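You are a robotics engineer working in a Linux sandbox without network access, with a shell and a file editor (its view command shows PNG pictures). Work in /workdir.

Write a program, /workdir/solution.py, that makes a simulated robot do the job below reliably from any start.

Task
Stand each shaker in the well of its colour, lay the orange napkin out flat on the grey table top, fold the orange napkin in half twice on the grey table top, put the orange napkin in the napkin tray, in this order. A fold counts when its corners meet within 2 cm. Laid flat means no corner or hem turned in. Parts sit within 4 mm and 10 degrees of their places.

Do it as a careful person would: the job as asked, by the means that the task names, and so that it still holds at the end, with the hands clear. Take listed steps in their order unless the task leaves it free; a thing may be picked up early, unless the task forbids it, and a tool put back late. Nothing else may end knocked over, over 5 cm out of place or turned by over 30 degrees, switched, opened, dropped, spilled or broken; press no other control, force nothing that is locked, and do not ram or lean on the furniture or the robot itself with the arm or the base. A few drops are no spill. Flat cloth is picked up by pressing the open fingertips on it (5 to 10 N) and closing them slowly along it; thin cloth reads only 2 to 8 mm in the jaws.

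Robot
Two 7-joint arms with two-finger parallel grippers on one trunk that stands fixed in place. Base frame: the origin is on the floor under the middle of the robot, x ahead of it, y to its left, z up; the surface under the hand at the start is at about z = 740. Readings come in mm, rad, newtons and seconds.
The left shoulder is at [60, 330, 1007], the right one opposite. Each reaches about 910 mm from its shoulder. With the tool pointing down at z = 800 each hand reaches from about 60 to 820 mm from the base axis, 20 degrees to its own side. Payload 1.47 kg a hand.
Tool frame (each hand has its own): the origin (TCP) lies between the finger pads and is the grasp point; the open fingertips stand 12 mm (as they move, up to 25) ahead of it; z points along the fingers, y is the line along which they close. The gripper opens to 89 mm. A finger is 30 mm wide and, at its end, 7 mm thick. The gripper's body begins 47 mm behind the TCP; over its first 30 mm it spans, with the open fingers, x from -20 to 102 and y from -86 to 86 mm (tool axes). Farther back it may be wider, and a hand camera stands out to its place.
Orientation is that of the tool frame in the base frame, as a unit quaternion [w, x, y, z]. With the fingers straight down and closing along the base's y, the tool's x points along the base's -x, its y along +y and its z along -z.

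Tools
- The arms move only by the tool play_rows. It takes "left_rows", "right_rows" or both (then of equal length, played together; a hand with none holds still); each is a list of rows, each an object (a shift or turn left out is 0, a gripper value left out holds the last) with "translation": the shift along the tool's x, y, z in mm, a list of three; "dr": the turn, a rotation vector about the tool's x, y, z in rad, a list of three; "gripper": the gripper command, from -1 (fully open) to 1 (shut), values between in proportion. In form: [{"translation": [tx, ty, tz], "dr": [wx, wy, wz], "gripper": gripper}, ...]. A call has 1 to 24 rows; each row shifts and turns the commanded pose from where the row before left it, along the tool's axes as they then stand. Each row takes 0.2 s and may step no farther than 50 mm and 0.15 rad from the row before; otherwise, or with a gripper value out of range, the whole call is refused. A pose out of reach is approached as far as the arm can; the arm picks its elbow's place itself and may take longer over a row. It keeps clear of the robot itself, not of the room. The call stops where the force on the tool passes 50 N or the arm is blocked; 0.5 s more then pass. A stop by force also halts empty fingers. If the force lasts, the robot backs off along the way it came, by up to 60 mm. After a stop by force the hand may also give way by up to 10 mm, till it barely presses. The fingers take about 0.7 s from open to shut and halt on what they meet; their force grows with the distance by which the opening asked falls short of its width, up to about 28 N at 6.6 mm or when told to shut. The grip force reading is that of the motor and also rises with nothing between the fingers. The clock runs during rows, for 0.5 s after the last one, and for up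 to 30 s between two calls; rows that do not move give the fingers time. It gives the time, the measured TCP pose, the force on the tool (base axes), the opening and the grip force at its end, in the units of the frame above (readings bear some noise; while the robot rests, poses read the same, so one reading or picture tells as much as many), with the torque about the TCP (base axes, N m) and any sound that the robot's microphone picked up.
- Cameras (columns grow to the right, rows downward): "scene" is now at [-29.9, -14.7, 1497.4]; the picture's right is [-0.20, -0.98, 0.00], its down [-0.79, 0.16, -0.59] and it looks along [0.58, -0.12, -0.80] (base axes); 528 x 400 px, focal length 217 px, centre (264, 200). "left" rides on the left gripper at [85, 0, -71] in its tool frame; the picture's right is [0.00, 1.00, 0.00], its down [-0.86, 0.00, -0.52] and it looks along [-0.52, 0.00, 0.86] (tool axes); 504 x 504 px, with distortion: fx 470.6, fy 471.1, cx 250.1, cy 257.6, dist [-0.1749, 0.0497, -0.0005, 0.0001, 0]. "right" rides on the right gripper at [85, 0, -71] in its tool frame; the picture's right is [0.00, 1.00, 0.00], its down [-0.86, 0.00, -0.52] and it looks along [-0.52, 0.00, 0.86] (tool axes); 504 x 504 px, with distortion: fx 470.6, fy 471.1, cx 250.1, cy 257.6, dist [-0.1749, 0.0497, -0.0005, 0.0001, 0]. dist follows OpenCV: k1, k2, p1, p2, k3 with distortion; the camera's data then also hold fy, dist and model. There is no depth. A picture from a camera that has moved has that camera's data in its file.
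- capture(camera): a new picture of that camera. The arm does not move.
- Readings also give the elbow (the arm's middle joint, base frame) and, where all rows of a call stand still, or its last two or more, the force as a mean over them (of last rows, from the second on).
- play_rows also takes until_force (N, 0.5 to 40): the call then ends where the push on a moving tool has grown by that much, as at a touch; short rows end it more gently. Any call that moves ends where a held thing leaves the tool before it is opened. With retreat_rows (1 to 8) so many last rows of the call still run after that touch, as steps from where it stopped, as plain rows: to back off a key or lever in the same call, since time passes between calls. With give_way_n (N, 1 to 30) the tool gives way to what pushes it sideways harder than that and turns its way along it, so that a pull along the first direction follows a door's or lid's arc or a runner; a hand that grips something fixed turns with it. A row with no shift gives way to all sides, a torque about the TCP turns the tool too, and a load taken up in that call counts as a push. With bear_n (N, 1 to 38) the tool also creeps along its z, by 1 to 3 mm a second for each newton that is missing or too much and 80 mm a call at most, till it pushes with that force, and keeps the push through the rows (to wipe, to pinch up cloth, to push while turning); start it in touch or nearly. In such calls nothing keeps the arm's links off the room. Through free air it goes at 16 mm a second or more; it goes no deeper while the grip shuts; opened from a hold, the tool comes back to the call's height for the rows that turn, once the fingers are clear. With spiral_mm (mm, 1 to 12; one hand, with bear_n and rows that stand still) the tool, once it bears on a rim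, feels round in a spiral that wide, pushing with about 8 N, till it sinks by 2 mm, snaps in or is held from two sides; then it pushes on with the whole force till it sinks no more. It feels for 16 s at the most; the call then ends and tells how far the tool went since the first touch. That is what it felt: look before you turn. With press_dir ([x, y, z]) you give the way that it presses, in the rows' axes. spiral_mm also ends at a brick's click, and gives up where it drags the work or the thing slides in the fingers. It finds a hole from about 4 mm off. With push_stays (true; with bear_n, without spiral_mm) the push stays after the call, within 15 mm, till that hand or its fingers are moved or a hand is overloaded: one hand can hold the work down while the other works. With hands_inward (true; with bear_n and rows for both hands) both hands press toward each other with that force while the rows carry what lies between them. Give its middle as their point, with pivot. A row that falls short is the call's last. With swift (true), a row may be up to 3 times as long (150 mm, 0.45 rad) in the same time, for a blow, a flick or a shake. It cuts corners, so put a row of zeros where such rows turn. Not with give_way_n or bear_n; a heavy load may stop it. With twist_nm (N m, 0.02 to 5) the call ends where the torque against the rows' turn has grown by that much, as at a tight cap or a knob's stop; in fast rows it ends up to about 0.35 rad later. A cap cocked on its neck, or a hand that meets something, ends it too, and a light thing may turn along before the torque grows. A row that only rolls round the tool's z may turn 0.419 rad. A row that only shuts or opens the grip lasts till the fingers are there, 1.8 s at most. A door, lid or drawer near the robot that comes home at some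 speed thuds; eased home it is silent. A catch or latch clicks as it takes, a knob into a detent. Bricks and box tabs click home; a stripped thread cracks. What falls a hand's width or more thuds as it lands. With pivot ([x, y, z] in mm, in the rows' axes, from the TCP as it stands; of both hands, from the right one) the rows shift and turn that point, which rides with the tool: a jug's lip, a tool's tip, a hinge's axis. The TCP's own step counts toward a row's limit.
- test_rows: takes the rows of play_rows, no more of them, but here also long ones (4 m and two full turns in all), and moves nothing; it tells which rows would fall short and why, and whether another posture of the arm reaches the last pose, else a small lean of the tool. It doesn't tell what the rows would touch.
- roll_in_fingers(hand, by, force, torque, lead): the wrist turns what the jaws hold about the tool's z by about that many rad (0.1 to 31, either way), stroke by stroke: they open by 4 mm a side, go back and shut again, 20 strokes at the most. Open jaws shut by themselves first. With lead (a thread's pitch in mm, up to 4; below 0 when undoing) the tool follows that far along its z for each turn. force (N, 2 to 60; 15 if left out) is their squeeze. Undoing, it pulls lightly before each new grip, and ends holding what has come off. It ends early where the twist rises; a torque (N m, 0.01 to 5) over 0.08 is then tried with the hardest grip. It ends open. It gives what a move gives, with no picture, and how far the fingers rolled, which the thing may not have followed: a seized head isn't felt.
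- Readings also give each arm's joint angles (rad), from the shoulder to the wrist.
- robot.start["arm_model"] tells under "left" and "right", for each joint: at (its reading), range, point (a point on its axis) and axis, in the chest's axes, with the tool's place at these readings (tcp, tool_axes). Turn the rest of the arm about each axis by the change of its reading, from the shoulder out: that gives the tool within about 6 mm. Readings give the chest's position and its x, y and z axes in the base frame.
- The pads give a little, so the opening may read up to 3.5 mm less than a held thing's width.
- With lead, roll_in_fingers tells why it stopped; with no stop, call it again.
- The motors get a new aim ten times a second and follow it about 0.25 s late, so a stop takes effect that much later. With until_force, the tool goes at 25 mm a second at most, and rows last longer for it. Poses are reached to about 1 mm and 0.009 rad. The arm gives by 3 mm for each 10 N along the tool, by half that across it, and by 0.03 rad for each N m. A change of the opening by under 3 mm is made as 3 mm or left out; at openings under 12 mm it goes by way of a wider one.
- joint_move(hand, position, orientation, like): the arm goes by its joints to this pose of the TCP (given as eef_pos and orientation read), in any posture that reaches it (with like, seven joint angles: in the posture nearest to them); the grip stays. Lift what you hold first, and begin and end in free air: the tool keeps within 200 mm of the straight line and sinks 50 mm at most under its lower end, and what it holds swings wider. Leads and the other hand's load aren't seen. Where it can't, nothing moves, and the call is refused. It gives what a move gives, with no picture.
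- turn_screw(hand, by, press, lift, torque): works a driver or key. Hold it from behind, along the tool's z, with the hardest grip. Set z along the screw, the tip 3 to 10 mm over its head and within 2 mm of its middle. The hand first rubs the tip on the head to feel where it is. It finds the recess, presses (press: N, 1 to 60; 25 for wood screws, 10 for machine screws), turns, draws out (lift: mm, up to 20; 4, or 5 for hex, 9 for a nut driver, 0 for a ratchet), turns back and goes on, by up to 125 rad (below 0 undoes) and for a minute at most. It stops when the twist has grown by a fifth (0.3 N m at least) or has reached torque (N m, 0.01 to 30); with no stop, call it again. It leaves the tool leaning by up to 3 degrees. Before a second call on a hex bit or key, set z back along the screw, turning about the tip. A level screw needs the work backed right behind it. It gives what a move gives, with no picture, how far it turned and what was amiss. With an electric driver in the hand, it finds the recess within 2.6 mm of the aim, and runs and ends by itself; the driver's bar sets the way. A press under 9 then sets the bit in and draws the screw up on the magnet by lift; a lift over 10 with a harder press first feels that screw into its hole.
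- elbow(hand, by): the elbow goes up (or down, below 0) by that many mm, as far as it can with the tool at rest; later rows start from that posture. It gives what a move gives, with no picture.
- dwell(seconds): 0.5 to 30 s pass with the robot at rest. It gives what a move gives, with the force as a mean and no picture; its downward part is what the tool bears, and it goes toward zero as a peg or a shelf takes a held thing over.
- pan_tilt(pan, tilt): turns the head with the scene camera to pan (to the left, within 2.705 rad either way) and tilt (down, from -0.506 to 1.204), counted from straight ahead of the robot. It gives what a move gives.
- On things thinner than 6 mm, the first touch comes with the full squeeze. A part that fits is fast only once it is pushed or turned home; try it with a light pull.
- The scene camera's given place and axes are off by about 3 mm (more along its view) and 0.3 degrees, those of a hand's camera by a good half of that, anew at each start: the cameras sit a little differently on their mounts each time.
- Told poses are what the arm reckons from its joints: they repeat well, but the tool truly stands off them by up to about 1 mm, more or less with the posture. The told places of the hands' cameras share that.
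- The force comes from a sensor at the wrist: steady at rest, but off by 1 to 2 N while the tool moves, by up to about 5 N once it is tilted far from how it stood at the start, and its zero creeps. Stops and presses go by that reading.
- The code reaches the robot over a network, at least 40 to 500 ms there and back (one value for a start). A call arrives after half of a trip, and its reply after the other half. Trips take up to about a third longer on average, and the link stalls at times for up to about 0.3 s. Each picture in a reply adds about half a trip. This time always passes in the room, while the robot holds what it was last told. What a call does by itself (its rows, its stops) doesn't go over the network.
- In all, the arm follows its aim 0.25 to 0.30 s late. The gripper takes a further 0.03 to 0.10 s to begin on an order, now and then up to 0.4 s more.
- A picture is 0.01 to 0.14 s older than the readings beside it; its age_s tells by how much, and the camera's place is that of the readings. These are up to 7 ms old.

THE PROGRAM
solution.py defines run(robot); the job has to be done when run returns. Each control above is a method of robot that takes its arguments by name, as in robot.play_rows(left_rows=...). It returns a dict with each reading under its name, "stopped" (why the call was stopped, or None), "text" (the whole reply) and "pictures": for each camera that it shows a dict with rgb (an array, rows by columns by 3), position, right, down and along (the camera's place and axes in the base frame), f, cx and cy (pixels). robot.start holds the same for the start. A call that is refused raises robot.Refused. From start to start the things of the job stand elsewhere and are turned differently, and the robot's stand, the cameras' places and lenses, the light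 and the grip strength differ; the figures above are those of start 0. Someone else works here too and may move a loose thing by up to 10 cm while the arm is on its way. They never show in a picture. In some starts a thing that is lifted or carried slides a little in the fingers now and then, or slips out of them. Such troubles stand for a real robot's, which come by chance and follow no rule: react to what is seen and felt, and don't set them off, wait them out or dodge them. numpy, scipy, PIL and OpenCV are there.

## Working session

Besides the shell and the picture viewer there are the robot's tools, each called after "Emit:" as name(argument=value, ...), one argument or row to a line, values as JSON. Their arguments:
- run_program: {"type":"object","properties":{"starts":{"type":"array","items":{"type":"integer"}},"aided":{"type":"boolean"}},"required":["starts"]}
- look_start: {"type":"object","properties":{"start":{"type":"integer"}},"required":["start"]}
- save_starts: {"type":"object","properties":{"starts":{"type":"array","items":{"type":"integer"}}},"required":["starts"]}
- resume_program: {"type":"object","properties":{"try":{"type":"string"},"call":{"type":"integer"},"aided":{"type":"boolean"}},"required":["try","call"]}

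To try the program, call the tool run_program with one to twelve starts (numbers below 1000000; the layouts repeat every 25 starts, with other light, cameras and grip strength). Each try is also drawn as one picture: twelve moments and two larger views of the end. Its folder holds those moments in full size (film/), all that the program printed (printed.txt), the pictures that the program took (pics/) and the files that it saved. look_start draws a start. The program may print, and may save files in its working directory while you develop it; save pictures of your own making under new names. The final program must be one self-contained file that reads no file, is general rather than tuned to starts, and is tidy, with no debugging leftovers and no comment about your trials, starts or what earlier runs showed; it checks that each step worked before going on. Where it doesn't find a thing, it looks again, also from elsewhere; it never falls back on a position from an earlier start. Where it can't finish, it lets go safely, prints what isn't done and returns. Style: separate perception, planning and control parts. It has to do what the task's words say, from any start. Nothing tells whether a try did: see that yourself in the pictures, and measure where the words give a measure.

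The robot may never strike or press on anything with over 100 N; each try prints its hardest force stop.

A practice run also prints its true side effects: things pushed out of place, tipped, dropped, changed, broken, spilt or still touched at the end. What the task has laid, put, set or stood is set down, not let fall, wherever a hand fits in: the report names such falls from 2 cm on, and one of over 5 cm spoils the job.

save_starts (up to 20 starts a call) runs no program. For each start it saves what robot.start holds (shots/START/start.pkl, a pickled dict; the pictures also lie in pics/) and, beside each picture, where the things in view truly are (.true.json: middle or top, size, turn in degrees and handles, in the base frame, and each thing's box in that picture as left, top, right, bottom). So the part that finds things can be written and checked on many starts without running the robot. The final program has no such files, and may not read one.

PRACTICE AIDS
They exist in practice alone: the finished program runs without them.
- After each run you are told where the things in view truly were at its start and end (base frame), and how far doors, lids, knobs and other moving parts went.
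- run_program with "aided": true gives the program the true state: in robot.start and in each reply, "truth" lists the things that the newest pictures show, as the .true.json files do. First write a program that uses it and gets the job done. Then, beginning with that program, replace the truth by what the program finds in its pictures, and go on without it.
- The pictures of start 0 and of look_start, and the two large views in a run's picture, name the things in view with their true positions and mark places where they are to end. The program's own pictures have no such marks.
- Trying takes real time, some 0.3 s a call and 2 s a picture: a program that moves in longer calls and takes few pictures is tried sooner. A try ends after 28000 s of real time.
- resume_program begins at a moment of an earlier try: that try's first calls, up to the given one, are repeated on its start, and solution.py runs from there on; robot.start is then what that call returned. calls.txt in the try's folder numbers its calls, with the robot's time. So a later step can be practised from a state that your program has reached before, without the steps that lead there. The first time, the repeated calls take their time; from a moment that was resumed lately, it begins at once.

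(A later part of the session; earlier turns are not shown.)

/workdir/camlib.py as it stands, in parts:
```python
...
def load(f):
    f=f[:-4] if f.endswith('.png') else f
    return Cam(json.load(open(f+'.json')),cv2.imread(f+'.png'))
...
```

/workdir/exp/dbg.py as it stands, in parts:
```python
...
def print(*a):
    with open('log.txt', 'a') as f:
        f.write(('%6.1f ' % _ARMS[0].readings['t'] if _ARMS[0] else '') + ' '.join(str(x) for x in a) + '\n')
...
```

```bash
cd /workdir; cat src/d_plan.py src/g_shakers.py
```

```text
# ======================================================================================================
# Planning
# ======================================================================================================

SHOULDERS = {"left": np.array([60.0, 330.0, 1007.0]), "right": np.array([60.0, -330.0, 1007.0])}
SIDES = {"left": 1.0, "right": -1.0}
ARM_LENGTH, WRIST_OFFSET, WRIST_TO_TCP = 648.8, 76.0, 247.0
GRASP_DEPTH = 7.0                       # the TCP lies this far under a shaker's cap
PICK_GAP, RELEASE_GAP = 60.0, 44.0
LOOK_RISE = 70.0                        # a shaker is looked at from this far above the grasp
LOOK_BACK = 52.0                        # a well is looked at from this far before it
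CARRY_LEVELS = (TRAY_RIM + 9.0, WELL_FLOOR + SHAKER_HEIGHT + 11.0)   # heights of a carried shaker's foot
TILTS = np.radians([20, 30, 38, 45, 52])
LYING_TILT = -0.44                      # of the tool as it takes a lying shaker; it then turns by a right angle
WIDE_GAP = 82.0


@dataclass
class World:
    """What is known of the things on the table."""
    table: Table = None
    stand: Slab = None
    tray: Slab = None
    bare: np.ndarray = None                             # see bare_table
    standing: dict = field(default_factory=dict)        # colour -> centre of the cap
    lying: dict = field(default_factory=dict)           # colour -> Slab
    stand_shifts: list = field(default_factory=list)    # the (shift, turn) of the stand that are yet to be undone
    napkin: np.ndarray = None                           # its middle
    work_area: Slab = None                              # where it is spread; points away from the robot
    folds: int = 0                                      # made since it last lay flat
    smoothings: int = 0                                 # of its corners, since it was last laid down
    chance: np.random.Generator = field(default_factory=lambda: np.random.default_rng(0))
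    crease: np.ndarray = None                           # the direction in which the last crease faces

    def is_home(self, colour):
        cap = self.standing.get(colour)
        return cap is not None and norm(cap[:2] - well_of(self.stand, colour)) < 6.0

    def floor(self, xy):
        """The height over the table of the surface at this place."""
        return TRAY_FLOOR - TABLE_Z if self.tray.distance(xy) < 0 else 0.0

    def clearance(self, points, skip=()):
        """The least distance from these points to the wall and to anything that stands on the table."""
        xy, z = points[..., :2], points[..., 2]
        columns = [(np.abs(self.tray.distance(xy) + TRAY_WALL / 2) - TRAY_WALL / 2, TRAY_RIM)]
        columns += [(slab.distance(xy), slab.top) for name, slab in {"stand": self.stand, **self.lying}.items()
                    if name not in skip]
        columns += [(np.linalg.norm(xy - cap[:2], axis=-1) - SHAKER_RADIUS, cap[2])
                    for name, cap in self.standing.items() if name not in skip]
        gaps = [np.hypot(np.maximum(side, 0), np.maximum(z - top, 0)) + np.minimum(np.maximum(side, z - top), 0)
                for side, top in columns]
        return float(np.min(gaps + [self.table.to_wall(xy)]))


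@lru_cache(maxsize=None)
def gripper_points(gap):
    """Points on the gripper's surface in the tool frame."""
    clouds = []
    for low, high in gripper_boxes(gap):
        step = 6.0 if high[2] > -48 and high[1] - low[1] < 40 else 14.0
        cloud = np.stack(np.meshgrid(*[np.linspace(a, b, int((b - a) / step) + 2) for a, b in zip(low, high)]), -1)
        cloud = cloud.reshape(-1, 3)
        clouds.append(cloud[(np.isclose(cloud, low) | np.isclose(cloud, high)).any(1) & (cloud[:, 2] > -170)])
    return np.vstack(clouds)


def gripper_clearance(world, position, frame, gap, skip=()):
    return world.clearance(position + gripper_points(gap) @ frame.T, skip)


def reach_margin(hand, position, frame):
    """How much farther the arm could stretch at this pose."""
    to_shoulder = SHOULDERS[hand] - (position - WRIST_TO_TCP * frame[:, 2])
    along = to_shoulder @ frame[:, 2]
    return ARM_LENGTH - math.hypot(along, norm(to_shoulder - along * frame[:, 2]) - WRIST_OFFSET)


def outward_yaw(hand, xy):
    return azimuth(np.asarray(xy)[:2] - SHOULDERS[hand][:2])


def pose_cost(world, hand, position, frame, gap, skip, rise):
    """How awkward a pose is that is approached from above; infinite if it is out of reach or too tight."""
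    margin = min(reach_margin(hand, position + lift * UP, frame) for lift in (0.0, rise))
    if margin < 8.0:
        return math.inf
    room = gripper_clearance(world, position, frame, gap, skip)
    if room < 1.0:
        return math.inf
    swing = wrap(azimuth(frame[:, 0]) - outward_yaw(hand, position))
    return 0.5 * swing ** 2 + 3.0 * max(0.0, 1 - room / 10.0) ** 2 + 3.0 * max(0.0, 1 - margin / 40.0) ** 2


def shaker_rims(centre, axis):
    """Points on both rims of a shaker."""
    across = unit(np.cross(axis, (0.3, 0.5, 0.7)))
    return np.array([centre + end * SHAKER_HEIGHT * axis + SHAKER_RADIUS * turn_matrix(k * math.pi / 6 * axis) @ across
                     for end in (-0.5, 0.5) for k in range(12)])


def is_free(world, colour, poses, load, gap, room):
    """Whether the gripper and its load, points in the tool frame, keep this room on a way through these poses."""
    points = np.vstack([gripper_points(gap), load])
    for (start, frame), (end, last) in zip(poses, poses[1:]):
        turn = turn_vector(frame.T @ last)
        for share in np.linspace(0, 1, int(norm(end - start) / 10 + norm(turn) * 8) + 2):
            if world.clearance(start + share * (end - start) + points @ (frame @ turn_matrix(share * turn)).T, (colour,)) < room:
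                return False
    return True


def free_spots(world, near):
    """Bare places within easy reach of both hands, the nearest first."""
    spots = Grid((440, -180), (680, 180), 30.0).xy.reshape(-1, 2)
    spots = [spot for spot in spots[SURVEY_GRID.read(world.bare, spots) > 45.0]
             if norm(spot - world.napkin) > 170.0 and world.clearance(at_height(spot, TABLE_Z)) > 50.0]
    return sorted(spots, key=lambda spot: norm(spot - near))


# ---- standing shakers --------------------------------------------------------------------------------

def best_yaw(world, hand, cap, tilt, gap, skip):
    """The cheapest way to have the fingers round a shaker with its cap here: (cost, yaw)."""
    outward = outward_yaw(hand, cap)
    return min((pose_cost(world, hand, cap - GRASP_DEPTH * UP, tool_frame(yaw, tilt), gap, skip, LOOK_RISE), yaw)
               for yaw in outward + np.radians(np.arange(-70, 71, 10)))


@dataclass
class Transfer:
    """How one hand takes a standing shaker and sets it down."""
    cost: float
    hand: str
    tilt: float
    pick_yaw: float
    place_yaw: float
    target: np.ndarray      # where its cap is to be


def plan_transfer(world, colour, target):
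    """The best transfer of a standing shaker to where its cap shall be, or None."""
    best = None
    for hand, tilt in product(HANDS, TILTS):
        pick_cost, pick_yaw = best_yaw(world, hand, world.standing[colour], tilt, PICK_GAP, (colour,))
        place_cost, place_yaw = best_yaw(world, hand, target, tilt, RELEASE_GAP, (colour,))
        crossing = max(0.0, -SIDES[hand] * (world.standing[colour][1] + target[1]) / 2)
        cost = pick_cost + place_cost + 1.5 * tilt ** 2 + crossing / 100.0
        if cost < (best.cost if best else math.inf):
            best = Transfer(cost, hand, float(tilt), pick_yaw, place_yaw, target)
    return best


def plan_aside(world, colour):
    """A transfer of a standing shaker to a free spot of the table, or None."""
    spots = free_spots(world, world.standing[colour][:2])[:3]
    return next(filter(None, (plan_transfer(world, colour, at_height(spot, TABLE_Z + SHAKER_HEIGHT)) for spot in spots)), None)


def seated_cap(stand, colour):
    return at_height(well_of(stand, colour), WELL_FLOOR + SHAKER_HEIGHT)


def well_in_reach(stand, colour, margin=16.0):
    cap = seated_cap(stand, colour)
    return any(reach_margin(hand, cap - GRASP_DEPTH * UP, tool_frame(outward_yaw(hand, cap), TILTS[-1])) > margin
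               for hand in HANDS)


def plan_carry(world, colour, start, plan):
    """The lowest free way for a held shaker, as tool poses; the last but one is where its well is looked at."""
    before = plan.target[:2] - LOOK_BACK * heading(plan.place_yaw)
    side = left_of(unit(before - start[:2]))
    yaws = (plan.pick_yaw, (plan.pick_yaw + plan.place_yaw) / 2, plan.place_yaw, plan.place_yaw)
    ways = [[(at_height(xy, level + SHAKER_HEIGHT - GRASP_DEPTH), tool_frame(yaw, plan.tilt)) for xy, yaw in
             zip((start, (start[:2] + before) / 2 + bend * side, before, plan.target), yaws)]
            for level in CARRY_LEVELS for bend in (0, 40, -40, 80, -80)]
    load = shaker_rims((GRASP_DEPTH - SHAKER_HEIGHT / 2) * UP, UP) @ tool_frame(0.0, plan.tilt)
    return next((way for way in ways if is_free(world, colour, way, load, 2 * SHAKER_RADIUS, 8.0)), ways[5])


# ---- lying shakers -----------------------------------------------------------------------------------

@dataclass
class Carry:
    """How one hand takes a lying shaker: the first pose is the grasp, the last that at which it is set down."""
    hand: str
    width: float            # of the shaker between the fingers
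    poses: list


def cap_ends(shaker):
    """The two ways in which a lying shaker may point, each as a Slab that runs from foot to cap."""
    return [shaker.moved(FILLING_OFFSET * heading(shaker.yaw + flip), flip) for flip in (0.0, math.pi)]


def carry_options(world, colour, shaker, hand, grasp, width, tilts, end_height):
    """Free carries from this grasp to free spots; the tool goes from the first tilt to the second."""
    position, frame = grasp
    swing = wrap(azimuth(frame[:, 0]) - outward_yaw(hand, position))
    if abs(swing) > 2.75 or pose_cost(world, hand, position, frame, min(width + 24, WIDE_GAP), (colour,), LOOK_RISE) == math.inf:
        return
    centre = at_height(shaker.centre, shaker.top - SHAKER_RADIUS)
    offset = (centre - position) @ frame
    load = (shaker_rims(centre, at_height(heading(shaker.yaw), 0.0)) - position) @ frame
    for level, spot, aside in product((TABLE_Z + 62.0, TABLE_Z + 125.0), free_spots(world, shaker.centre), (0.0, 0.6, -0.6)):
        yaw = outward_yaw(hand, spot) + aside
        stops = [(at_height(shaker.centre, level), frame),
                 (at_height((shaker.centre + spot) / 2, level), tool_frame(yaw + (swing - aside) / 2, tilts[0] / 2)),
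                 (at_height(spot, level), tool_frame(yaw)),
                 (at_height(spot, TABLE_Z + 62.0), tool_frame(yaw, tilts[1])),
                 (at_height(spot, TABLE_Z + end_height), tool_frame(yaw, tilts[1]))]
        poses = [(place - axes @ offset, axes) for place, axes in stops]
        if is_free(world, colour, poses[::-1], load, width, 5.0):
            yield abs(swing), Carry(hand, width, [grasp] + poses)
            return


def plan_stand_up(world, colour, shaker):
    """Take a lying shaker from its cap's side and turn it upright; None if that cannot be done."""
    grasp = at_height(shaker.point(12.0), shaker.top - 4.0), tool_frame(shaker.yaw, LYING_TILT)
    options = [option for hand in HANDS for option in carry_options(
        world, colour, shaker, hand, grasp, 2 * SHAKER_RADIUS, (LYING_TILT, LYING_TILT + math.pi / 2), SHAKER_HEIGHT / 2)]
    return min(options, key=lambda option: option[0])[1] if options else None


def plan_relay(world, colour):
    """Take a lying shaker across or by its ends, and lay it down in the open; None if that cannot be done."""
    shaker = world.lying[colour]
    for tilt, quarter, hand in product((0.0, 0.35, 0.7), range(4), HANDS):
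        frame = tool_frame(shaker.yaw + quarter * math.pi / 2, tilt)
        width = SHAKER_HEIGHT if quarter % 2 else 2 * SHAKER_RADIUS
        grasp = at_height(shaker.centre, shaker.top - SHAKER_RADIUS) - (11.0 + 5.0 * tilt) * frame[:, 2], frame
        for swing, carry in carry_options(world, colour, shaker, hand, grasp, width, (tilt, tilt), SHAKER_RADIUS):
            if swing < 1.7:
                return carry
    return None


# ---- stand -------------------------------------------------------------------------------------------

def stand_and_load(world):
    return ("stand", *(colour for colour, cap in world.standing.items() if world.stand.distance(cap) < 0))


def stand_has_room(world, shift, turn):
    outline = np.vstack([world.stand.moved(share * shift, share * turn).outline() for share in (0.33, 0.66, 1.0)])
    fresh = outline[world.stand.distance(outline) > 20.0]
    return (world.clearance(at_height(outline, TABLE_Z), stand_and_load(world)) > 8.0
            and np.all(SURVEY_GRID.read(world.bare, fresh) > 0.0))


def plan_stand_grip(world, shift, turn):
    """The hand and its two poses that slide the stand by its near end, or None."""
    stand = world.stand
    flip = math.pi * (heading(stand.yaw) @ stand.centre < 0)
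    options = []
    for hand, tilt in product(HANDS, TILTS):
        height = TABLE_Z + 4.0 + tip_length(STAND_SIZE[1]) * math.cos(tilt) + 16.0 * math.sin(tilt)
        start, end = ((at_height(slab.centre - (STAND_SIZE[0] / 2 - 12.0) * heading(slab.yaw + flip), height),
                       tool_frame(slab.yaw + flip, tilt)) for slab in (stand, stand.moved(shift, turn)))
        cost = pose_cost(world, hand, *start, WIDE_GAP, ("stand",), LOOK_RISE)
        cost += pose_cost(world, hand, *end, WIDE_GAP, stand_and_load(world), LOOK_RISE)
        options.append((cost, hand, start, end))
    cost, *grip = min(options, key=lambda option: option[0])
    return grip if cost < math.inf else None


def plan_stand_shift(world):
    """The least (shift, turn) of the stand that brings its empty wells within reach, or None."""
    empty = [colour for colour in COLOURS if not world.is_home(colour)]
    shifts = product(Grid((-120, -100), (20, 100), 10.0).xy.reshape(-1, 2), np.radians(np.arange(-24, 25, 4)))
    for shift, turn in sorted(shifts, key=lambda pair: norm(pair[0]) + 100 * abs(pair[1])):
        moved = world.stand.moved(shift, turn)
        if (all(well_in_reach(moved, colour, 26.0) for colour in empty) and stand_has_room(world, shift, turn)
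                and plan_stand_grip(world, shift, turn)):
            return shift, float(turn)
    return None


# ======================================================================================================
# The job's steps
# ======================================================================================================

SURVEYS = (     # places of the hands' cameras; each further set is used only while something is missing
    ({"left": (410, 110, 1270), "right": (410, -310, 1270)}, {"left": (720, 110, 1270), "right": (700, -320, 1270)}),
    ({"left": (540, 320, 1290), "right": (540, -60, 1290)}, {"left": (700, 380, 1270), "right": (690, -90, 1270)}),
)


def other_hand(hand):
    return HANDS[1 - HANDS.index(hand)]


def interpret(world, above, slanted):
    """Renew what is known from pictures of the whole table. Returns the names of what they do not show."""
    world.table = world.table or find_table(above)
    if world.table is None:
        return ["table's edge"]
    found = {"stand": find_stand(above), "tray": find_tray(above, world.table), "napkin": find_napkin(above)}
    missing = [name for name, thing in found.items() if thing is None]
    for name in found.keys() - missing:
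        setattr(world, name, found[name])
    if world.stand is None:
        return missing
    world.standing = name_shakers(above + [slanted], standing_caps(above, world.table, world.stand), world.standing)
    lying = {colour: find_lying(above, colour, world.table, world.stand) for colour in COLOURS if colour not in world.standing}
    world.lying = {colour: shaker for colour, shaker in lying.items() if shaker}
    world.bare = bare_table(above, world.table, [slab for slab in (world.stand, world.tray) if slab])
    return missing + [f"{colour} shaker" for colour, shaker in lying.items() if not shaker]


def survey(arms, world):
    """Look over the whole table, from more places if anything is not seen. Returns the names of what is missing."""
    arms.rest()
    slanted, above = arms.look("scene"), []
    for stations in SURVEYS:
        for station in stations:
            arms.travel({hand: camera_pose(place) for hand, place in station.items()}, FULL_GAP)
            above += [arms.look(hand) for hand in station]
        missing = interpret(world, above, slanted)
        if not missing:
            break
    return missing


# ---- shakers -----------------------------------------------------------------------------------------

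def grip_rigid(arms, hand, position, frame, width, name):
    """From above this pose, lower the open fingers round a thing and shut them on it."""
    arms.move({hand: [Step(position + 42 * UP, frame)]})
    if arms.feel_down(hand, position[2], 4.0):
        raise Trouble(f"the fingers met something on their way round the {name}")
    arms.move({hand: [Step(gap=width + 4), Step(gap=0.0), Step()]})
    if not arms.holds(hand, width):
        raise Trouble(f"the {name} is not in the fingers")


def set_down(arms, hand, z):
    """Lower the held shaker till it rests, at about this height of the TCP, and leave it."""
    arms.move({hand: [Step(at_height(arms.position(hand), min(arms.position(hand)[2], z + 22.0)))]}, pace=25.0)
    arms.feel_down(hand, z - 12.0, 4.0)
    arms.set_gap(arms.gap(hand) + 12.0, hand)
    arms.lift(50.0, hand)


def grasp_shaker(arms, world, colour, plan):
    """Take a standing shaker after a close look at it."""
    hand, cap, frame = plan.hand, world.standing.pop(colour), tool_frame(plan.pick_yaw, plan.tilt)
    arms.rest(other_hand(hand))
    arms.travel({hand: (cap + (LOOK_RISE - GRASP_DEPTH) * UP, frame)}, PICK_GAP)
    caps = find_caps(arms.look(hand), Grid.around(cap, 24, 0.5), cap[2])
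    if not caps:
        raise Trouble(f"the {colour} shaker is not where it stood")
    grip_rigid(arms, hand, at_height(caps[0][1], cap[2] - GRASP_DEPTH), frame, 2 * SHAKER_RADIUS, f"{colour} shaker")


def held_cap(arms, hand, picture, colour):
    cap = measure_cap(picture, arms.position(hand) + GRASP_DEPTH * UP, 12)
    if cap is None or not arms.holds(hand, 2 * SHAKER_RADIUS):
        raise Trouble(f"the {colour} shaker has left the fingers")
    return cap


def seat_shaker(arms, world, colour, hand, height_error):
    """From the place before its well, look at the well and at the held shaker and put the one in the other."""
    picture = arms.look(hand)
    picture.place[2] -= height_error
    position, frame = arms.pose(hand)
    foot_to_tcp = position - held_cap(arms, hand, picture, colour) + SHAKER_HEIGHT * UP
    well = measure_ring(picture, well_of(world.stand, colour), colour)
    if well is None:
        raise Trouble(f"the {colour} well is not where it was")
    arms.move({hand: [Step(at_height(well + foot_to_tcp[:2], position[2]))]}, pace=25.0)
    arms.settle(hand, at_height(well, STAND_TOP + 5) + foot_to_tcp, frame)
    floor = WELL_FLOOR + foot_to_tcp[2]
    arms.feel_down(hand, floor - 6, 4.0)
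    for search in ({}, {"spiral_mm": 4.0}):
        if arms.position(hand)[2] > floor + 8:
            arms.move({hand: [Step(rows=8)]}, bear_n=8.0, press_dir=arms.down_in_tool(hand), **search)
    if arms.position(hand)[2] > floor + 8:
        raise Trouble(f"the {colour} shaker does not enter its well")
    arms.set_gap(RELEASE_GAP, hand)
    arms.lift(40.0, hand)
    world.standing[colour] = at_height(well, WELL_FLOOR + SHAKER_HEIGHT)


def bring_home(arms, world, colour, plan):
    """Carry a standing shaker to its well; if it cannot be seated, it is put back."""
    hand, cap = plan.hand, world.standing[colour]
    grasp_shaker(arms, world, colour, plan)
    start = arms.position(hand)
    way = [Step(*pose) for pose in plan_carry(world, colour, start, plan)[:-1]]
    height_error = held_cap(arms, hand, arms.look(hand), colour)[2] - cap[2]
    try:
        arms.move({hand: way + [Step()]}, pace=30.0)
        seat_shaker(arms, world, colour, hand, height_error)
    except Trouble:
        if arms.holds(hand, 2 * SHAKER_RADIUS):
            arms.move({hand: [Step(at_height(arms.position(hand), way[-1].position[2]))] + way[::-1]}, pace=30.0)
            set_down(arms, hand, start[2])
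        raise


def put_aside(arms, world, colour, plan):
    """Stand a shaker on a free spot of the table."""
    grasp_shaker(arms, world, colour, plan)
    way = plan_carry(world, colour, arms.position(plan.hand), plan)
    if arms.move({plan.hand: [Step(*pose) for pose in way]}, pace=30.0):
        raise Trouble(f"the {colour} shaker has not got to the free spot")
    set_down(arms, plan.hand, plan.target[2] - GRASP_DEPTH)


def carry_lying(arms, colour, carry):
    grip_rigid(arms, carry.hand, *carry.poses[0], carry.width, f"{colour} shaker")
    if arms.move({carry.hand: [Step(*pose) for pose in carry.poses[1:-1]]}, pace=30.0):
        raise Trouble(f"the {colour} shaker has not got to the free spot")
    set_down(arms, carry.hand, carry.poses[-1][0][2])


def hover_over(arms, carry):
    position, frame = carry.poses[0]
    arms.rest(other_hand(carry.hand))
    arms.travel({carry.hand: (position + LOOK_RISE * UP, frame)}, min(carry.width + 24.0, WIDE_GAP))


def stand_up(arms, world, colour):
    """Find the cap of a lying shaker and turn it upright; one that lies badly is first laid down in the open."""
    for shaker in cap_ends(world.lying[colour]):
        if carry := plan_stand_up(world, colour, shaker):
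            hover_over(arms, carry)
            face = lying_cap(arms.look(carry.hand), shaker)
            if face is not None:
                shift = at_height(face - shaker.point(SHAKER_HEIGHT / 2), 0.0)
                carry.poses[:2] = [(position + shift, frame) for position, frame in carry.poses[:2]]
                return carry_lying(arms, colour, carry)
    carry = plan_relay(world, colour)
    if carry is None:
        raise Trouble(f"the {colour} shaker lies where no hand can take it")
    hover_over(arms, carry)
    return carry_lying(arms, colour, carry)


def slide_stand(arms, world, shift, turn):
    """Take the stand by its near end and slide it over the table."""
    grip = plan_stand_grip(world, shift, turn)
    if grip is None:
        raise Trouble("the stand cannot be slid")
    hand, start, end = grip
    arms.rest(other_hand(hand))
    arms.travel({hand: (start[0] + LOOK_RISE * UP, start[1])}, WIDE_GAP)
    grip_rigid(arms, hand, *start, STAND_SIZE[1], "stand")
    stopped = arms.move({hand: [Step(*end, rows=16)]}, pace=6.0, until_force=20.0)
    arms.set_gap(WIDE_GAP, hand)
    arms.lift(70.0, hand)
    if stopped:
        raise Trouble("the stand has met something")


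def seat_standing_shakers(arms, world):
    """Seat the shakers, those of the far wells first; one that cannot go straight to its well is set aside."""
    while todo := [colour for colour in COLOURS if not world.is_home(colour)]:
        todo.sort(key=lambda c: -min(norm(well_of(world.stand, c) - shoulder[:2]) for shoulder in SHOULDERS.values()))
        astray = [colour for colour in todo if world.stand.distance(world.standing[colour]) < 0]
        plans = ((c, plan_transfer(world, c, seated_cap(world.stand, c))) for c in ([] if astray else todo))
        if chosen := next(((colour, plan) for colour, plan in plans if plan), None):
            bring_home(arms, world, *chosen)
            continue
        plans = ((colour, plan_aside(world, colour)) for colour in astray or todo)
        if chosen := next(((colour, plan) for colour, plan in plans if plan), None):
            return put_aside(arms, world, *chosen)
        raise Trouble("no hand can take the shakers that are left")
    return None


def shaker_round(arms, world):
    """Look, and do what is due next for the shakers. Returns whether they are all home."""
    if missing := survey(arms, world):
        raise Trouble("not in view: " + ", ".join(missing))
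    todo = [colour for colour in COLOURS if not world.is_home(colour)]
    if world.lying:
        stand_up(arms, world, next(iter(world.lying)))
    elif not all(well_in_reach(world.stand, colour) for colour in todo):
        shift = plan_stand_shift(world)
        if shift is None:
            raise Trouble("the far wells cannot be brought within reach")
        slide_stand(arms, world, *shift)
        world.stand_shifts.append(shift)
    elif todo:
        seat_standing_shakers(arms, world)
    elif world.stand_shifts:
        shift, turn = world.stand_shifts.pop()
        slide_stand(arms, world, -shift, -turn)
    else:
        return True
    return False


def free_hands(arms):
    """Set down whatever rigid thing a hand still holds, and draw the hands up."""
    for hand in HANDS:
        if arms.position(hand)[2] < TRAVEL_Z + 30.0:
            if arms.is_gripping(hand):
                arms.feel_down(hand, TABLE_Z + 24.0, 4.0)
            arms.set_gap(max(arms.gap(hand) + 12.0, RELEASE_GAP), hand)
            arms.lift(50.0, hand)


def stand_shakers(arms, world):
    for _ in range(16):
        try:
            if shaker_round(arms, world):
                return
        except Trouble as trouble:
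            print(f"Trying again: {trouble}")
            free_hands(arms)
    raise Trouble("the shakers do not all get into their wells")
```

```bash
cd /workdir; cat exp/dbg.py exp/q.py exp/e15.py exp/e16.py exp/r1.py; cat ed.py lg2.sh last.sh mont.py; ls runs | tail -20
```

```text
import functools, inspect, traceback
_ARMS = [None]
def print(*a):
    with open('log.txt', 'a') as f:
        f.write(('%6.1f ' % _ARMS[0].readings['t'] if _ARMS[0] else '') + ' '.join(str(x) for x in a) + '\n')
def dsave(name, im):
    im = np.asarray(im)
    if im.dtype != np.uint8:
        im = (np.clip(im, 0, 1) * 255).astype(np.uint8)
    if im.ndim == 3:
        im = im[..., ::-1]
    cv2.imwrite(name, im[::-1, ::-1])
np.set_printoptions(suppress=True, precision=1, linewidth=250, legacy='1.25')
def tr(arms, label=''):
    for t in arms.readings.get('truth') or []:
        if t['name'] == 'orange napkin':
            c = np.array(t['own_corners'])
            D = lambda i, j: int(round(norm(c[i] - c[j])))
            print('   TRUTH', label, c.astype(int).tolist(), t.get('lies_open'), t.get('top_z'), 'sides', [D(k, (k + 1) % 4) for k in range(4)], 'diag', D(0, 2), D(1, 3))
            return c
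def st(arms, label):
    print(label, arms.readings.get('stopped'), *[(h[0], arms.position(h), arms.gap(h), arms.force(h)) for h in HANDS])
def draw(n, name, s=1.0):
    im=(np.clip(n.colours,0,1)*255).astype(np.uint8)[::-1,::-1,::-1].copy()
    def px(p):
        c=(np.array(p[:2])-n.grid.low)/n.grid.step
        return int(round((n.grid.shape[1]-1-c[1])*s)),int(round((n.grid.shape[0]-1-c[0])*s))
    for p in n.outline[::4]: cv2.circle(im,px(p),0,(255,255,0),-1)
    for p in n.quad.corners: cv2.circle(im,px(p),2,(255,0,0),-1)
    for c in n.corners:
        cv2.line(im,px(c.tip+4*c.outward),px(c.tip+15*c.outward),(0,255,0) if c.quality>.4 else (0,0,255),1)
        cv2.putText(im,'%d'%(c.quality*100),px(c.tip+22*c.outward+[0,8]),0,0.4,(0,0,0),1)
    r0, c0 = np.array(px(n.outline.max(0) + 45))[::-1].clip(0); r1, c1 = np.array(px(n.outline.min(0) - 45))[::-1]
    im = im[r0:r1, c0:c1].copy()
    cv2.putText(im, name[:-4], (2, 12), 0, 0.45, (255, 0, 0), 1)
    cv2.imwrite(name, im)
_init0 = Arms.__init__
def _init(self, robot):
    _init0(self, robot); _ARMS[0] = self; self.calls = 0
Arms.__init__ = _init
_take0 = Arms._take
def _take(self, reply):
    self.calls += 1
    s = reply.get('stopped')
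    r = _take0(self, reply)
    if s and 'changed by as much' not in s: print('   STOPPED', s[:200])
    if 'short' in reply.get('text', ''): print('   SHORT', [l[:260] for l in reply['text'].split('\n') if 'short' in l])
    return r
Arms._take = _take
_n0 = Napkin.__init__
def _n(self, *a, **k):
    _n0(self, *a, **k)
    name = 'n%04d%s.png' % (_ARMS[0].readings['t'], 'c' if self.grid.step < 1 else '')
    draw(self, name)
    print('  ', name, 'area %.3f' % (self.area / NAPKIN_SIDE ** 2), 'cut' if self.cut_off else '', 'len', self.quad.lengths, 'gaps', self.corner_gaps(), 'rag %.1f' % self.raggedness(), 'rum %d' % self.rumpling(), 'mid', self.quad.centre,
          [(c.tip.round().astype(int).tolist(), round(c.quality, 2)) for c in self.corners if c.quality > .25])
    if self.grid.step >= 1: tr(_ARMS[0])
Napkin.__init__ = _n
def _trace(name, result=False):
    f = globals().get(name)
    if f is None: return
    @functools.wraps(f)
    def g(*a, **k):
        if not result: print('>', name, 'call', _ARMS[0].calls, [x for x in a if isinstance(x, (str, int, float))])
        r = f(*a, **k)
        if result: print('=', name, str(r).replace('\n', '')[:420])
        return r
    globals()[name] = g
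for _f in 'stand_shakers bring_home slide_stand stand_up put_aside hang_and_lay take_corner smooth_corner draw_out let_go make_fold put_in_tray'.split(): _trace(_f)
for _f in 'survey find_tray plan_work_area plan_spread pull_taut without_camera_error plan_first_fold plan_second_fold'.split(): _trace(_f, True)
_rub0 = Arms.rub
def _rub(self, strokes, force):
    _rub0(self, strokes, force)
    print('   rub', *[(h[0], s.gaps, self.position(h), self.gap(h), self.force(h)) for h, s in strokes.items()])
Arms.rub = _rub
_cc0 = Arms.carry_cloth
def _cc(self, waypoints, pace):
    try: _cc0(self, waypoints, pace)
    finally: print('   carry', *[(h[0], self.position(h) - p[0], self.gap(h)) for h, p in waypoints[-1].items()])
Arms.carry_cloth = _cc
SPY = True
_cc1 = Arms.carry_cloth
def _cc2(self, waypoints, pace):
    _cc1(self, waypoints, pace)
    if SPY and len(waypoints[0]) == 1 and inspect.stack()[1].function in ('make_fold', 'put_in_tray'):
        self.look(list(waypoints[0])[0]); tr(self, 'carried')
Arms.carry_cloth = _cc2
_rub1 = Arms.rub
def _rub2(self, strokes, force):
    _rub1(self, strokes, force)
    if SPY and inspect.stack()[1].function in ('make_fold', 'put_in_tray'):
        self.look(list(strokes)[0]); tr(self, 'rubbed')
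Arms.rub = _rub2
import os
SPY = False
RUN = int(os.path.basename(os.getcwd())[:3]) if os.path.basename(os.getcwd())[:3].isdigit() else 0
def quick(robot, tray=(590., -370.)):
    arms, world = Arms(robot), World()
    world.table = Table(heading(0.0), 222.0); world.tray = Slab(np.array(tray), 0.0, TRAY_SIZE, TRAY_RIM)
    world.stand = Slab(np.array([673., -102]), -1.59, STAND_SIZE, STAND_TOP)
    world.bare = np.minimum(world.table.margin(SURVEY_GRID.xy), world.tray.distance(SURVEY_GRID.xy))
    world.napkin, world.folds = np.array([400., -108]), 1
    world.work_area = Slab(np.array([410., -108]), 0.0, (273, 273), TABLE_Z)
    arms.tints = {h: np.ones(3, np.float32) for h in HANDS}
    return arms, world
def snap(arms, hand, label):
    arms.look(hand); print(label, 'gap', arms.gap(hand)); tr(arms, label)
SPY = False
def corners_now(arms, label):
    c = tr(arms, label)
def fold2(arms, world, quad, grip, hang, hand='right', lean=0.45, beyond=28.0, low=8.0):
    fold = plan_second_fold(world, quad)
    (hand, pinch), = fold.pinches.items()
    arms.make_way(other_hand(hand), quad.centre)
    arms.hover(fold.pinches)
    grip(arms, hand, pinch)
    ahead = heading(azimuth(fold.lead) + fold.turn)
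    def poses(point, height, turn, lean=0.0):
        return {hand: reaching_pose(hand, point, height, leaned(tool_frame(pinch.yaw + turn), ahead, lean))}
    way = [poses(fold.end - before * ahead, max(height, low), fold.turn, lean * np.interp(height, (0, 25, 55), (1, 0.67, 0))) for before, height in laying_way(hang, 50.0)]
    arms.carry_cloth([poses(pinch.start, hang + 15.0, 0.0), way[0]], 20.0)
    arms.look(hand); tr(arms, 'hang')
    arms.carry_cloth(way[1:], 16.0)
    arms.look(hand); tr(arms, 'laid')
    leaving = [poses(fold.end + b * ahead, height, fold.turn, lean) for b, height in ((beyond, 22.0), (beyond + 8, 60.0))]
    arms.move({hand: [Step(gap=18.0), Step(rows=2), *(Step(*w[hand]) for w in leaving)]}, pace=10.0)
    world.napkin, world.folds = fold.end - 40 * ahead, 2
    view_napkin(arms, world)
def regrip(lift, gap, tips):
    def grip(arms, hand, pinch):
        s = {hand: pinch}
        arms.touch_down(s); arms.rub(s, 8.0)
        arms.lift(lift, hand); arms.look(hand); tr(arms, 'lifted')
        frame = tool_frame(pinch.yaw)
        arms.move({hand: [Step(gap=14.0), Step(gap=gap)]})
        arms.look(hand)
        arms.move({hand: [Step(*fingertip_pose(pinch.start, tips, frame)), Step(rows=2)]}, pace=12.0)
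        arms.look(hand)
        arms.move({hand: [*(Step(arms.position(hand) + 0.02 * k * UP, gap=gap * (1 - k / 7)) for k in range(1, 8)), Step(rows=4)]})
        st(arms, 'regripped'); arms.look(hand); tr(arms, 'regripped')
    return grip
def quick(robot, tray=(590., -370.)):
    arms, world = Arms(robot), World()
    world.table = Table(heading(0.0), 222.0); world.tray = Slab(np.array(tray), 0.0, TRAY_SIZE, TRAY_RIM)
    world.stand = Slab(np.array([673., -102]), -1.59, STAND_SIZE, STAND_TOP)
    world.bare = np.minimum(world.table.margin(SURVEY_GRID.xy), world.tray.distance(SURVEY_GRID.xy))
    world.napkin, world.folds = np.array([400., -108]), 1
    world.work_area = Slab(np.array([410., -108]), 0.0, (273, 273), TABLE_Z)
    arms.tints = {h: np.ones(3, np.float32) for h in HANDS}; arms.tints = {}
    return arms, world
def run(robot):
    arms, world = quick(robot)
    napkin, quad = measure_napkin(arms, world)
    print(quad)
    fold2(arms, world, quad, regrip(30, 56, 6), 98.0, lean=0.6, beyond=45.0)
def run(robot):
    arms, world = quick(robot)
    hand, y = 'right', -109.3
    def pinch(x, gap, force=8.0, first=False):
        s = {hand: pinch_at(np.array([x, y]), 0.0, gap)}
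        if first: arms.hover(s)
        arms.touch_down(s); arms.rub(s, force); snap(arms, hand, 'pinch %d' % x)
    def release(rise=0.0):
        if rise:
            arms.move({hand: [Step(arms.position(hand) + rise * UP), Step(arms.position(hand) + 3 * UP)]}, pace=12.0)
        arms.move({hand: [Step(gap=16.0), Step(arms.position(hand) + 35 * UP)]}, pace=15.0)
    v = RUN - 32
    if v == 0:
        pinch(463.5, 40, first=True); release(); snap(arms, hand, 'released'); pinch(413, 46)
    if v == 1:
        pinch(463.5, 40, first=True); arms.lift(60, hand); snap(arms, hand, 'up'); arms.move({hand: [Step(arms.position(hand) - 35 * UP)]}, pace=12.0); release(); snap(arms, hand, 'released'); pinch(413, 56)
    if v == 2:
        y -= 7; pinch(413, 46, first=True)
    arms.lift(120, hand); arms.move({hand: [Step(rows=5)]}); snap(arms, hand, 'hang'); arms.look('scene')
def run(robot):
    arms, world = Arms(robot), World()
    import os
    print(os.getcwd(), os.listdir('.'))
    try:
        if arms.readings['t'] < 1:
            for hand in HANDS:
                arms.swing(hand, *REST[hand])
            stand_shakers(arms, world)
        else:
            survey(arms, world)
        do_napkin(arms, world)
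    except Exception as t:
        print('TROUBLE', traceback.format_exc()[-500:])
        arms.look('scene')
        return
    arms.rest()
    print('done')
def sub(p, a, b, n=1):
    s=open(p).read(); assert s.count(a)>=1, (p,a); open(p,'w').write(s.replace(a,b) if n==0 else s.replace(a,b,n))
def between(p, a, b, new):
    s=open(p).read(); i=s.index(a); j=s.index(b,i) if b else len(s); open(p,'w').write(s[:i]+new+s[j:])
H,B,C,D,E,F,G,K=['/workdir/src/'+n for n in 'a_head.py b_percep.py c_napkin.py d_plan.py e_clothplan.py f_control.py g_shakers.py h_cloth.py'.split()]
#!/bin/bash
# very compact log view
sed -n "/${2:-plan_work_area}/,\$p" /workdir/runs/$1/log.txt | sed 's/array//g; s/, */,/g; s/  */ /g; s/(\[ */[/g; s/\])/]/g' | grep -v -E '= plan_(spread|first|second)|without_camera|c\.png|> take_corner|TRUTH|find_tray|= survey| carry ' | sed -E 's/ mid \[.*//; s/\(.([lr]).,\(([0-9.]+),([0-9.]+)\),\[[^]]*\],([0-9.]+),\[[^]]*\]\)/\1:\2>\3=\4/g' | cut -c1-170
#!/bin/bash
# last.sh nruns npics nlines: logs and last pictures of the last runs
cd /workdir; date; ds=$(ls -d runs/* | tail -${1:-1})
for d in $ds; do echo $d; sed 's/array//g; s/, */,/g; s/  */ /g; s/(\[ */[/g; s/\])/]/g' $d/log.txt | grep -v -E "= plan_|without_cam| rub " | sed -E 's/ mid \[.*//' | cut -c1-200 | tail -${3:-20}; done
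python3 - ${2:-4} $ds <<'PY'
import sys,glob,cv2,numpy as np,os
n=int(sys.argv[1]); rows=[]; W=min(n,6); S=300 if W<=4 else 250
for d in sys.argv[2:]:
    fs=[f for f in sorted(glob.glob(d+'/pics/*.png'))][-n:]
    ims=[]
    for f in fs:
        im=cv2.imread(f); im=im[70:430,72:432].copy() if im.shape[0]>450 else cv2.resize(im[130:310,174:354],(360,360),interpolation=cv2.INTER_CUBIC)
        cv2.putText(im,d[5:8]+' '+os.path.basename(f)[:-4],(3,15),0,.5,(255,0,0),1); ims.append(cv2.resize(im,(S,S),interpolation=cv2.INTER_AREA))
    while len(ims)%W: ims.append(np.zeros_like(ims[0]))
    rows+=[np.hstack(ims[i:i+W]) for i in range(0,len(ims),W)]
cv2.imwrite('m0.png',np.vstack(rows))
PY
import sys, cv2, numpy as np
def mont(files,out,cols=3,scale=1.0):
    ims=[cv2.imread(f) if isinstance(f,str) else f for f in files]
    if scale!=1: ims=[cv2.resize(i,None,fx=scale,fy=scale,interpolation=cv2.INTER_AREA if scale<1 else cv2.INTER_CUBIC) for i in ims]
    h=max(i.shape[0] for i in ims); w=max(i.shape[1] for i in ims)
    rows=(len(ims)+cols-1)//cols
    M=np.zeros((rows*h,cols*w,3),np.uint8)
    for k,i in enumerate(ims):
        M[k//cols*h:k//cols*h+i.shape[0],k%cols*w:k%cols*w+i.shape[1]]=i
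    cv2.imwrite(out,M)
if __name__=='__main__':
    mont(sys.argv[4:],sys.argv[1],int(sys.argv[2]),float(sys.argv[3]))
024_start6
025_start1
025_start3
025_start5
025_start6
026_start2
027_start2
028_start18
028_start23
028_start7
028_start8
029_start10
029_start11
029_start13
029_start18
030_start2
031_start2
032_start2
033_start2
034_start2
```

```bash
cd /workdir; cp -r src src_bak4; python3 - <<'EOF'
import pickle,glob
s=pickle.load(open(sorted(glob.glob('shots/*/start.pkl'))[0],'rb'))
import numpy as np
np.set_printoptions(suppress=True,precision=3)
for h in ('left','right'):
    print(h)
    m=s['arm_model'][h]
    for k,v in m.items():
        if isinstance(v,list) and isinstance(v[0],dict):
            for j in v: print('  ',j)
        else: print(k,v)
print([k for k in s])
EOF
grep -h -E "SHORT|STOPPED" runs/029*/log.txt runs/028*/log.txt | cut -c1-330 | sort | uniq -c | sort -rn | head -20; sed -n 135,146p runs/014_start2/calls.txt | cut -c1-200
```

```text
left
at [0.50807, 0.04084, 0.10071, 1.91899, -0.00489, 1.18246, -2.53177]
range [[-3.05433, 3.05433], [-2.02458, 2.05949], [-3.05433, 3.05433], [-0.05236, 3.15905], [-3.05433, 3.05433], [-1.65806, 3.10669], [-3.05433, 3.05433]]
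point [[60.0, 330.0, 0.0], [60.0, 330.0, 0.0], [70.5, 324.2, 292.8], [113.5, 294.2, 290.6], [397.5, 96.0, 232.5], [397.5, 96.0, 232.5], [459.7, 52.4, 135.4]]
axis [[0.0, 0.0, -1.0], [0.4864, 0.8737, 0.0], [-0.0357, 0.0199, -0.9992], [0.5718, 0.8204, -0.0041], [-0.7583, 0.5304, 0.3791], [0.5733, 0.8193, 0.0004], [0.0001, -0.0006, 1.0]]
slides [False, False, False, False, False, False, False]
tcp [459.7, 52.5, -14.3]
tool_axes [[-1.0, 0.0007, 0.0001], [0.0007, 1.0, 0.0006], [-0.0001, 0.0006, -1.0]]
right
at [1.24285, -0.81315, -0.69464, 2.21535, -0.48398, 1.60274, -2.4377]
range [[-3.05433, 3.05433], [-2.02458, 2.05949], [-3.05433, 3.05433], [-0.05236, 3.15905], [-3.05433, 3.05433], [-1.65806, 3.10669], [-3.05433, 3.05433]]
point [[60.0, -330.0, 0.0], [60.0, -330.0, 0.0], [-8.6, -531.5, 201.4], [32.2, -516.1, 230.7], [314.4, -323.1, 310.6], [314.4, -323.1, 310.6], [372.4, -273.7, 213.7]]
axis [[0.0, 0.0, 1.0], [-0.9467, 0.3222, 0.0], [-0.234, -0.6877, 0.6872], [-0.5856, 0.664, 0.465], [0.761, 0.6479, 0.0332], [-0.6483, 0.7614, 0.0], [0.001, 0.0008, -1.0]]
slides [False, False, False, False, False, False, False]
tcp [372.6, -273.6, 63.9]
tool_axes [[-1.0, -0.0015, -0.001], [-0.0015, 1.0, 0.0008], [0.001, 0.0008, -1.0]]
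['stopped', 'text', 't', 'left_eef_pos', 'left_orientation', 'left_contact_force', 'left_wrist_torque', 'left_finger_gap', 'left_grasp_force', 'left_joint angles', 'left_elbow', 'right_eef_pos', 'right_orientation', 'right_contact_force', 'right_wrist_torque', 'right_finger_gap', 'right_grasp_force', 'right_joint angles', 'right_elbow', 'chest position', 'chest axes', 'head pan, tilt', 'pictures', 'arm_model']
      1  996.5    STOPPED stopped in row 4 (right hand): the held thing left the tool; the commanded pose is now the measured one
      1  934.5    STOPPED stopped in row 4 (right hand): the held thing left the tool; the commanded pose is now the measured one
      1  858.8    STOPPED stopped in row 8 (right hand): the held thing left the tool; the commanded pose is now the measured one
      1  292.0    SHORT ['left hand out of reach, approached as far as the arm can: row 3 (row 3: the arm would meet the other arm; short by 1.0 mm and 0.052 rad)']
      1  259.7    SHORT ['left hand out of reach, approached as far as the arm can: row 3 (row 3: the arm would meet the other arm; short by 3.0 mm and 0.122 rad)']
      1  231.6    SHORT ['right hand out of reach, approached as far as the arm can: row 2 (row 2: joint 2, 4 at its end (1 is at the shoulder); short by 10.0 mm and 0.017 rad)']
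      1  223.0    SHORT ["right hand out of reach, approached as far as the arm can: row 8 (row 8: the arm would meet the robot's body; short by 13.0 mm and 0.035 rad)"]
      1  218.2    SHORT ["right hand out of reach, approached as far as the arm can: row 1 (row 1: the arm would meet the robot's body; short by 10.0 mm and 0.0 rad)"]
      1  187.9    SHORT ["right hand out of reach, approached as far as the arm can: row 1 (row 1: the arm would meet the robot's body; short by 39.0 mm and 0.052 rad)"]
      1  186.2    SHORT ["right hand out of reach, approached as far as the arm can: row 2 (row 2: the arm would meet the robot's body; short by 30.0 mm and 0.017 rad)"]
      1  157.2    SHORT ["right hand out of reach, approached as far as the arm can: row 1 (row 1: the arm would meet the robot's body; short by 9.0 mm and 0.017 rad)"]
      1   80.1    SHORT ['left hand out of reach, approached as far as the arm can: row 6 (row 6: joint 6, 7 at its end (1 is at the shoulder); short by 42.0 mm and 0.0 rad)']
      1   62.7    SHORT ['left hand out of reach, approached as far as the arm can: row 10 (row 10: joint 3, 7 at its end (1 is at the shoulder); short by 18.0 mm and 0.017 rad)']
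      1   59.9    SHORT ['left hand out of reach, approached as far as the arm can: row 2 (row 2: joint 3, 5, 7 at its end (1 is at the shoulder); short by 15.0 mm and 0.07 rad)']
      1   52.9    SHORT ['left hand out of reach, approached as far as the arm can: row 1 (row 1: joint 3, 5, 7 at its end (1 is at the shoulder); short by 21.0 mm and 0.052 rad)']
135 243.2 s capture
136 245.1 s play_rows
137 245.4 s capture
138 249.1 s play_rows
139 252.0 s play_rows
140 252.4 s capture
```

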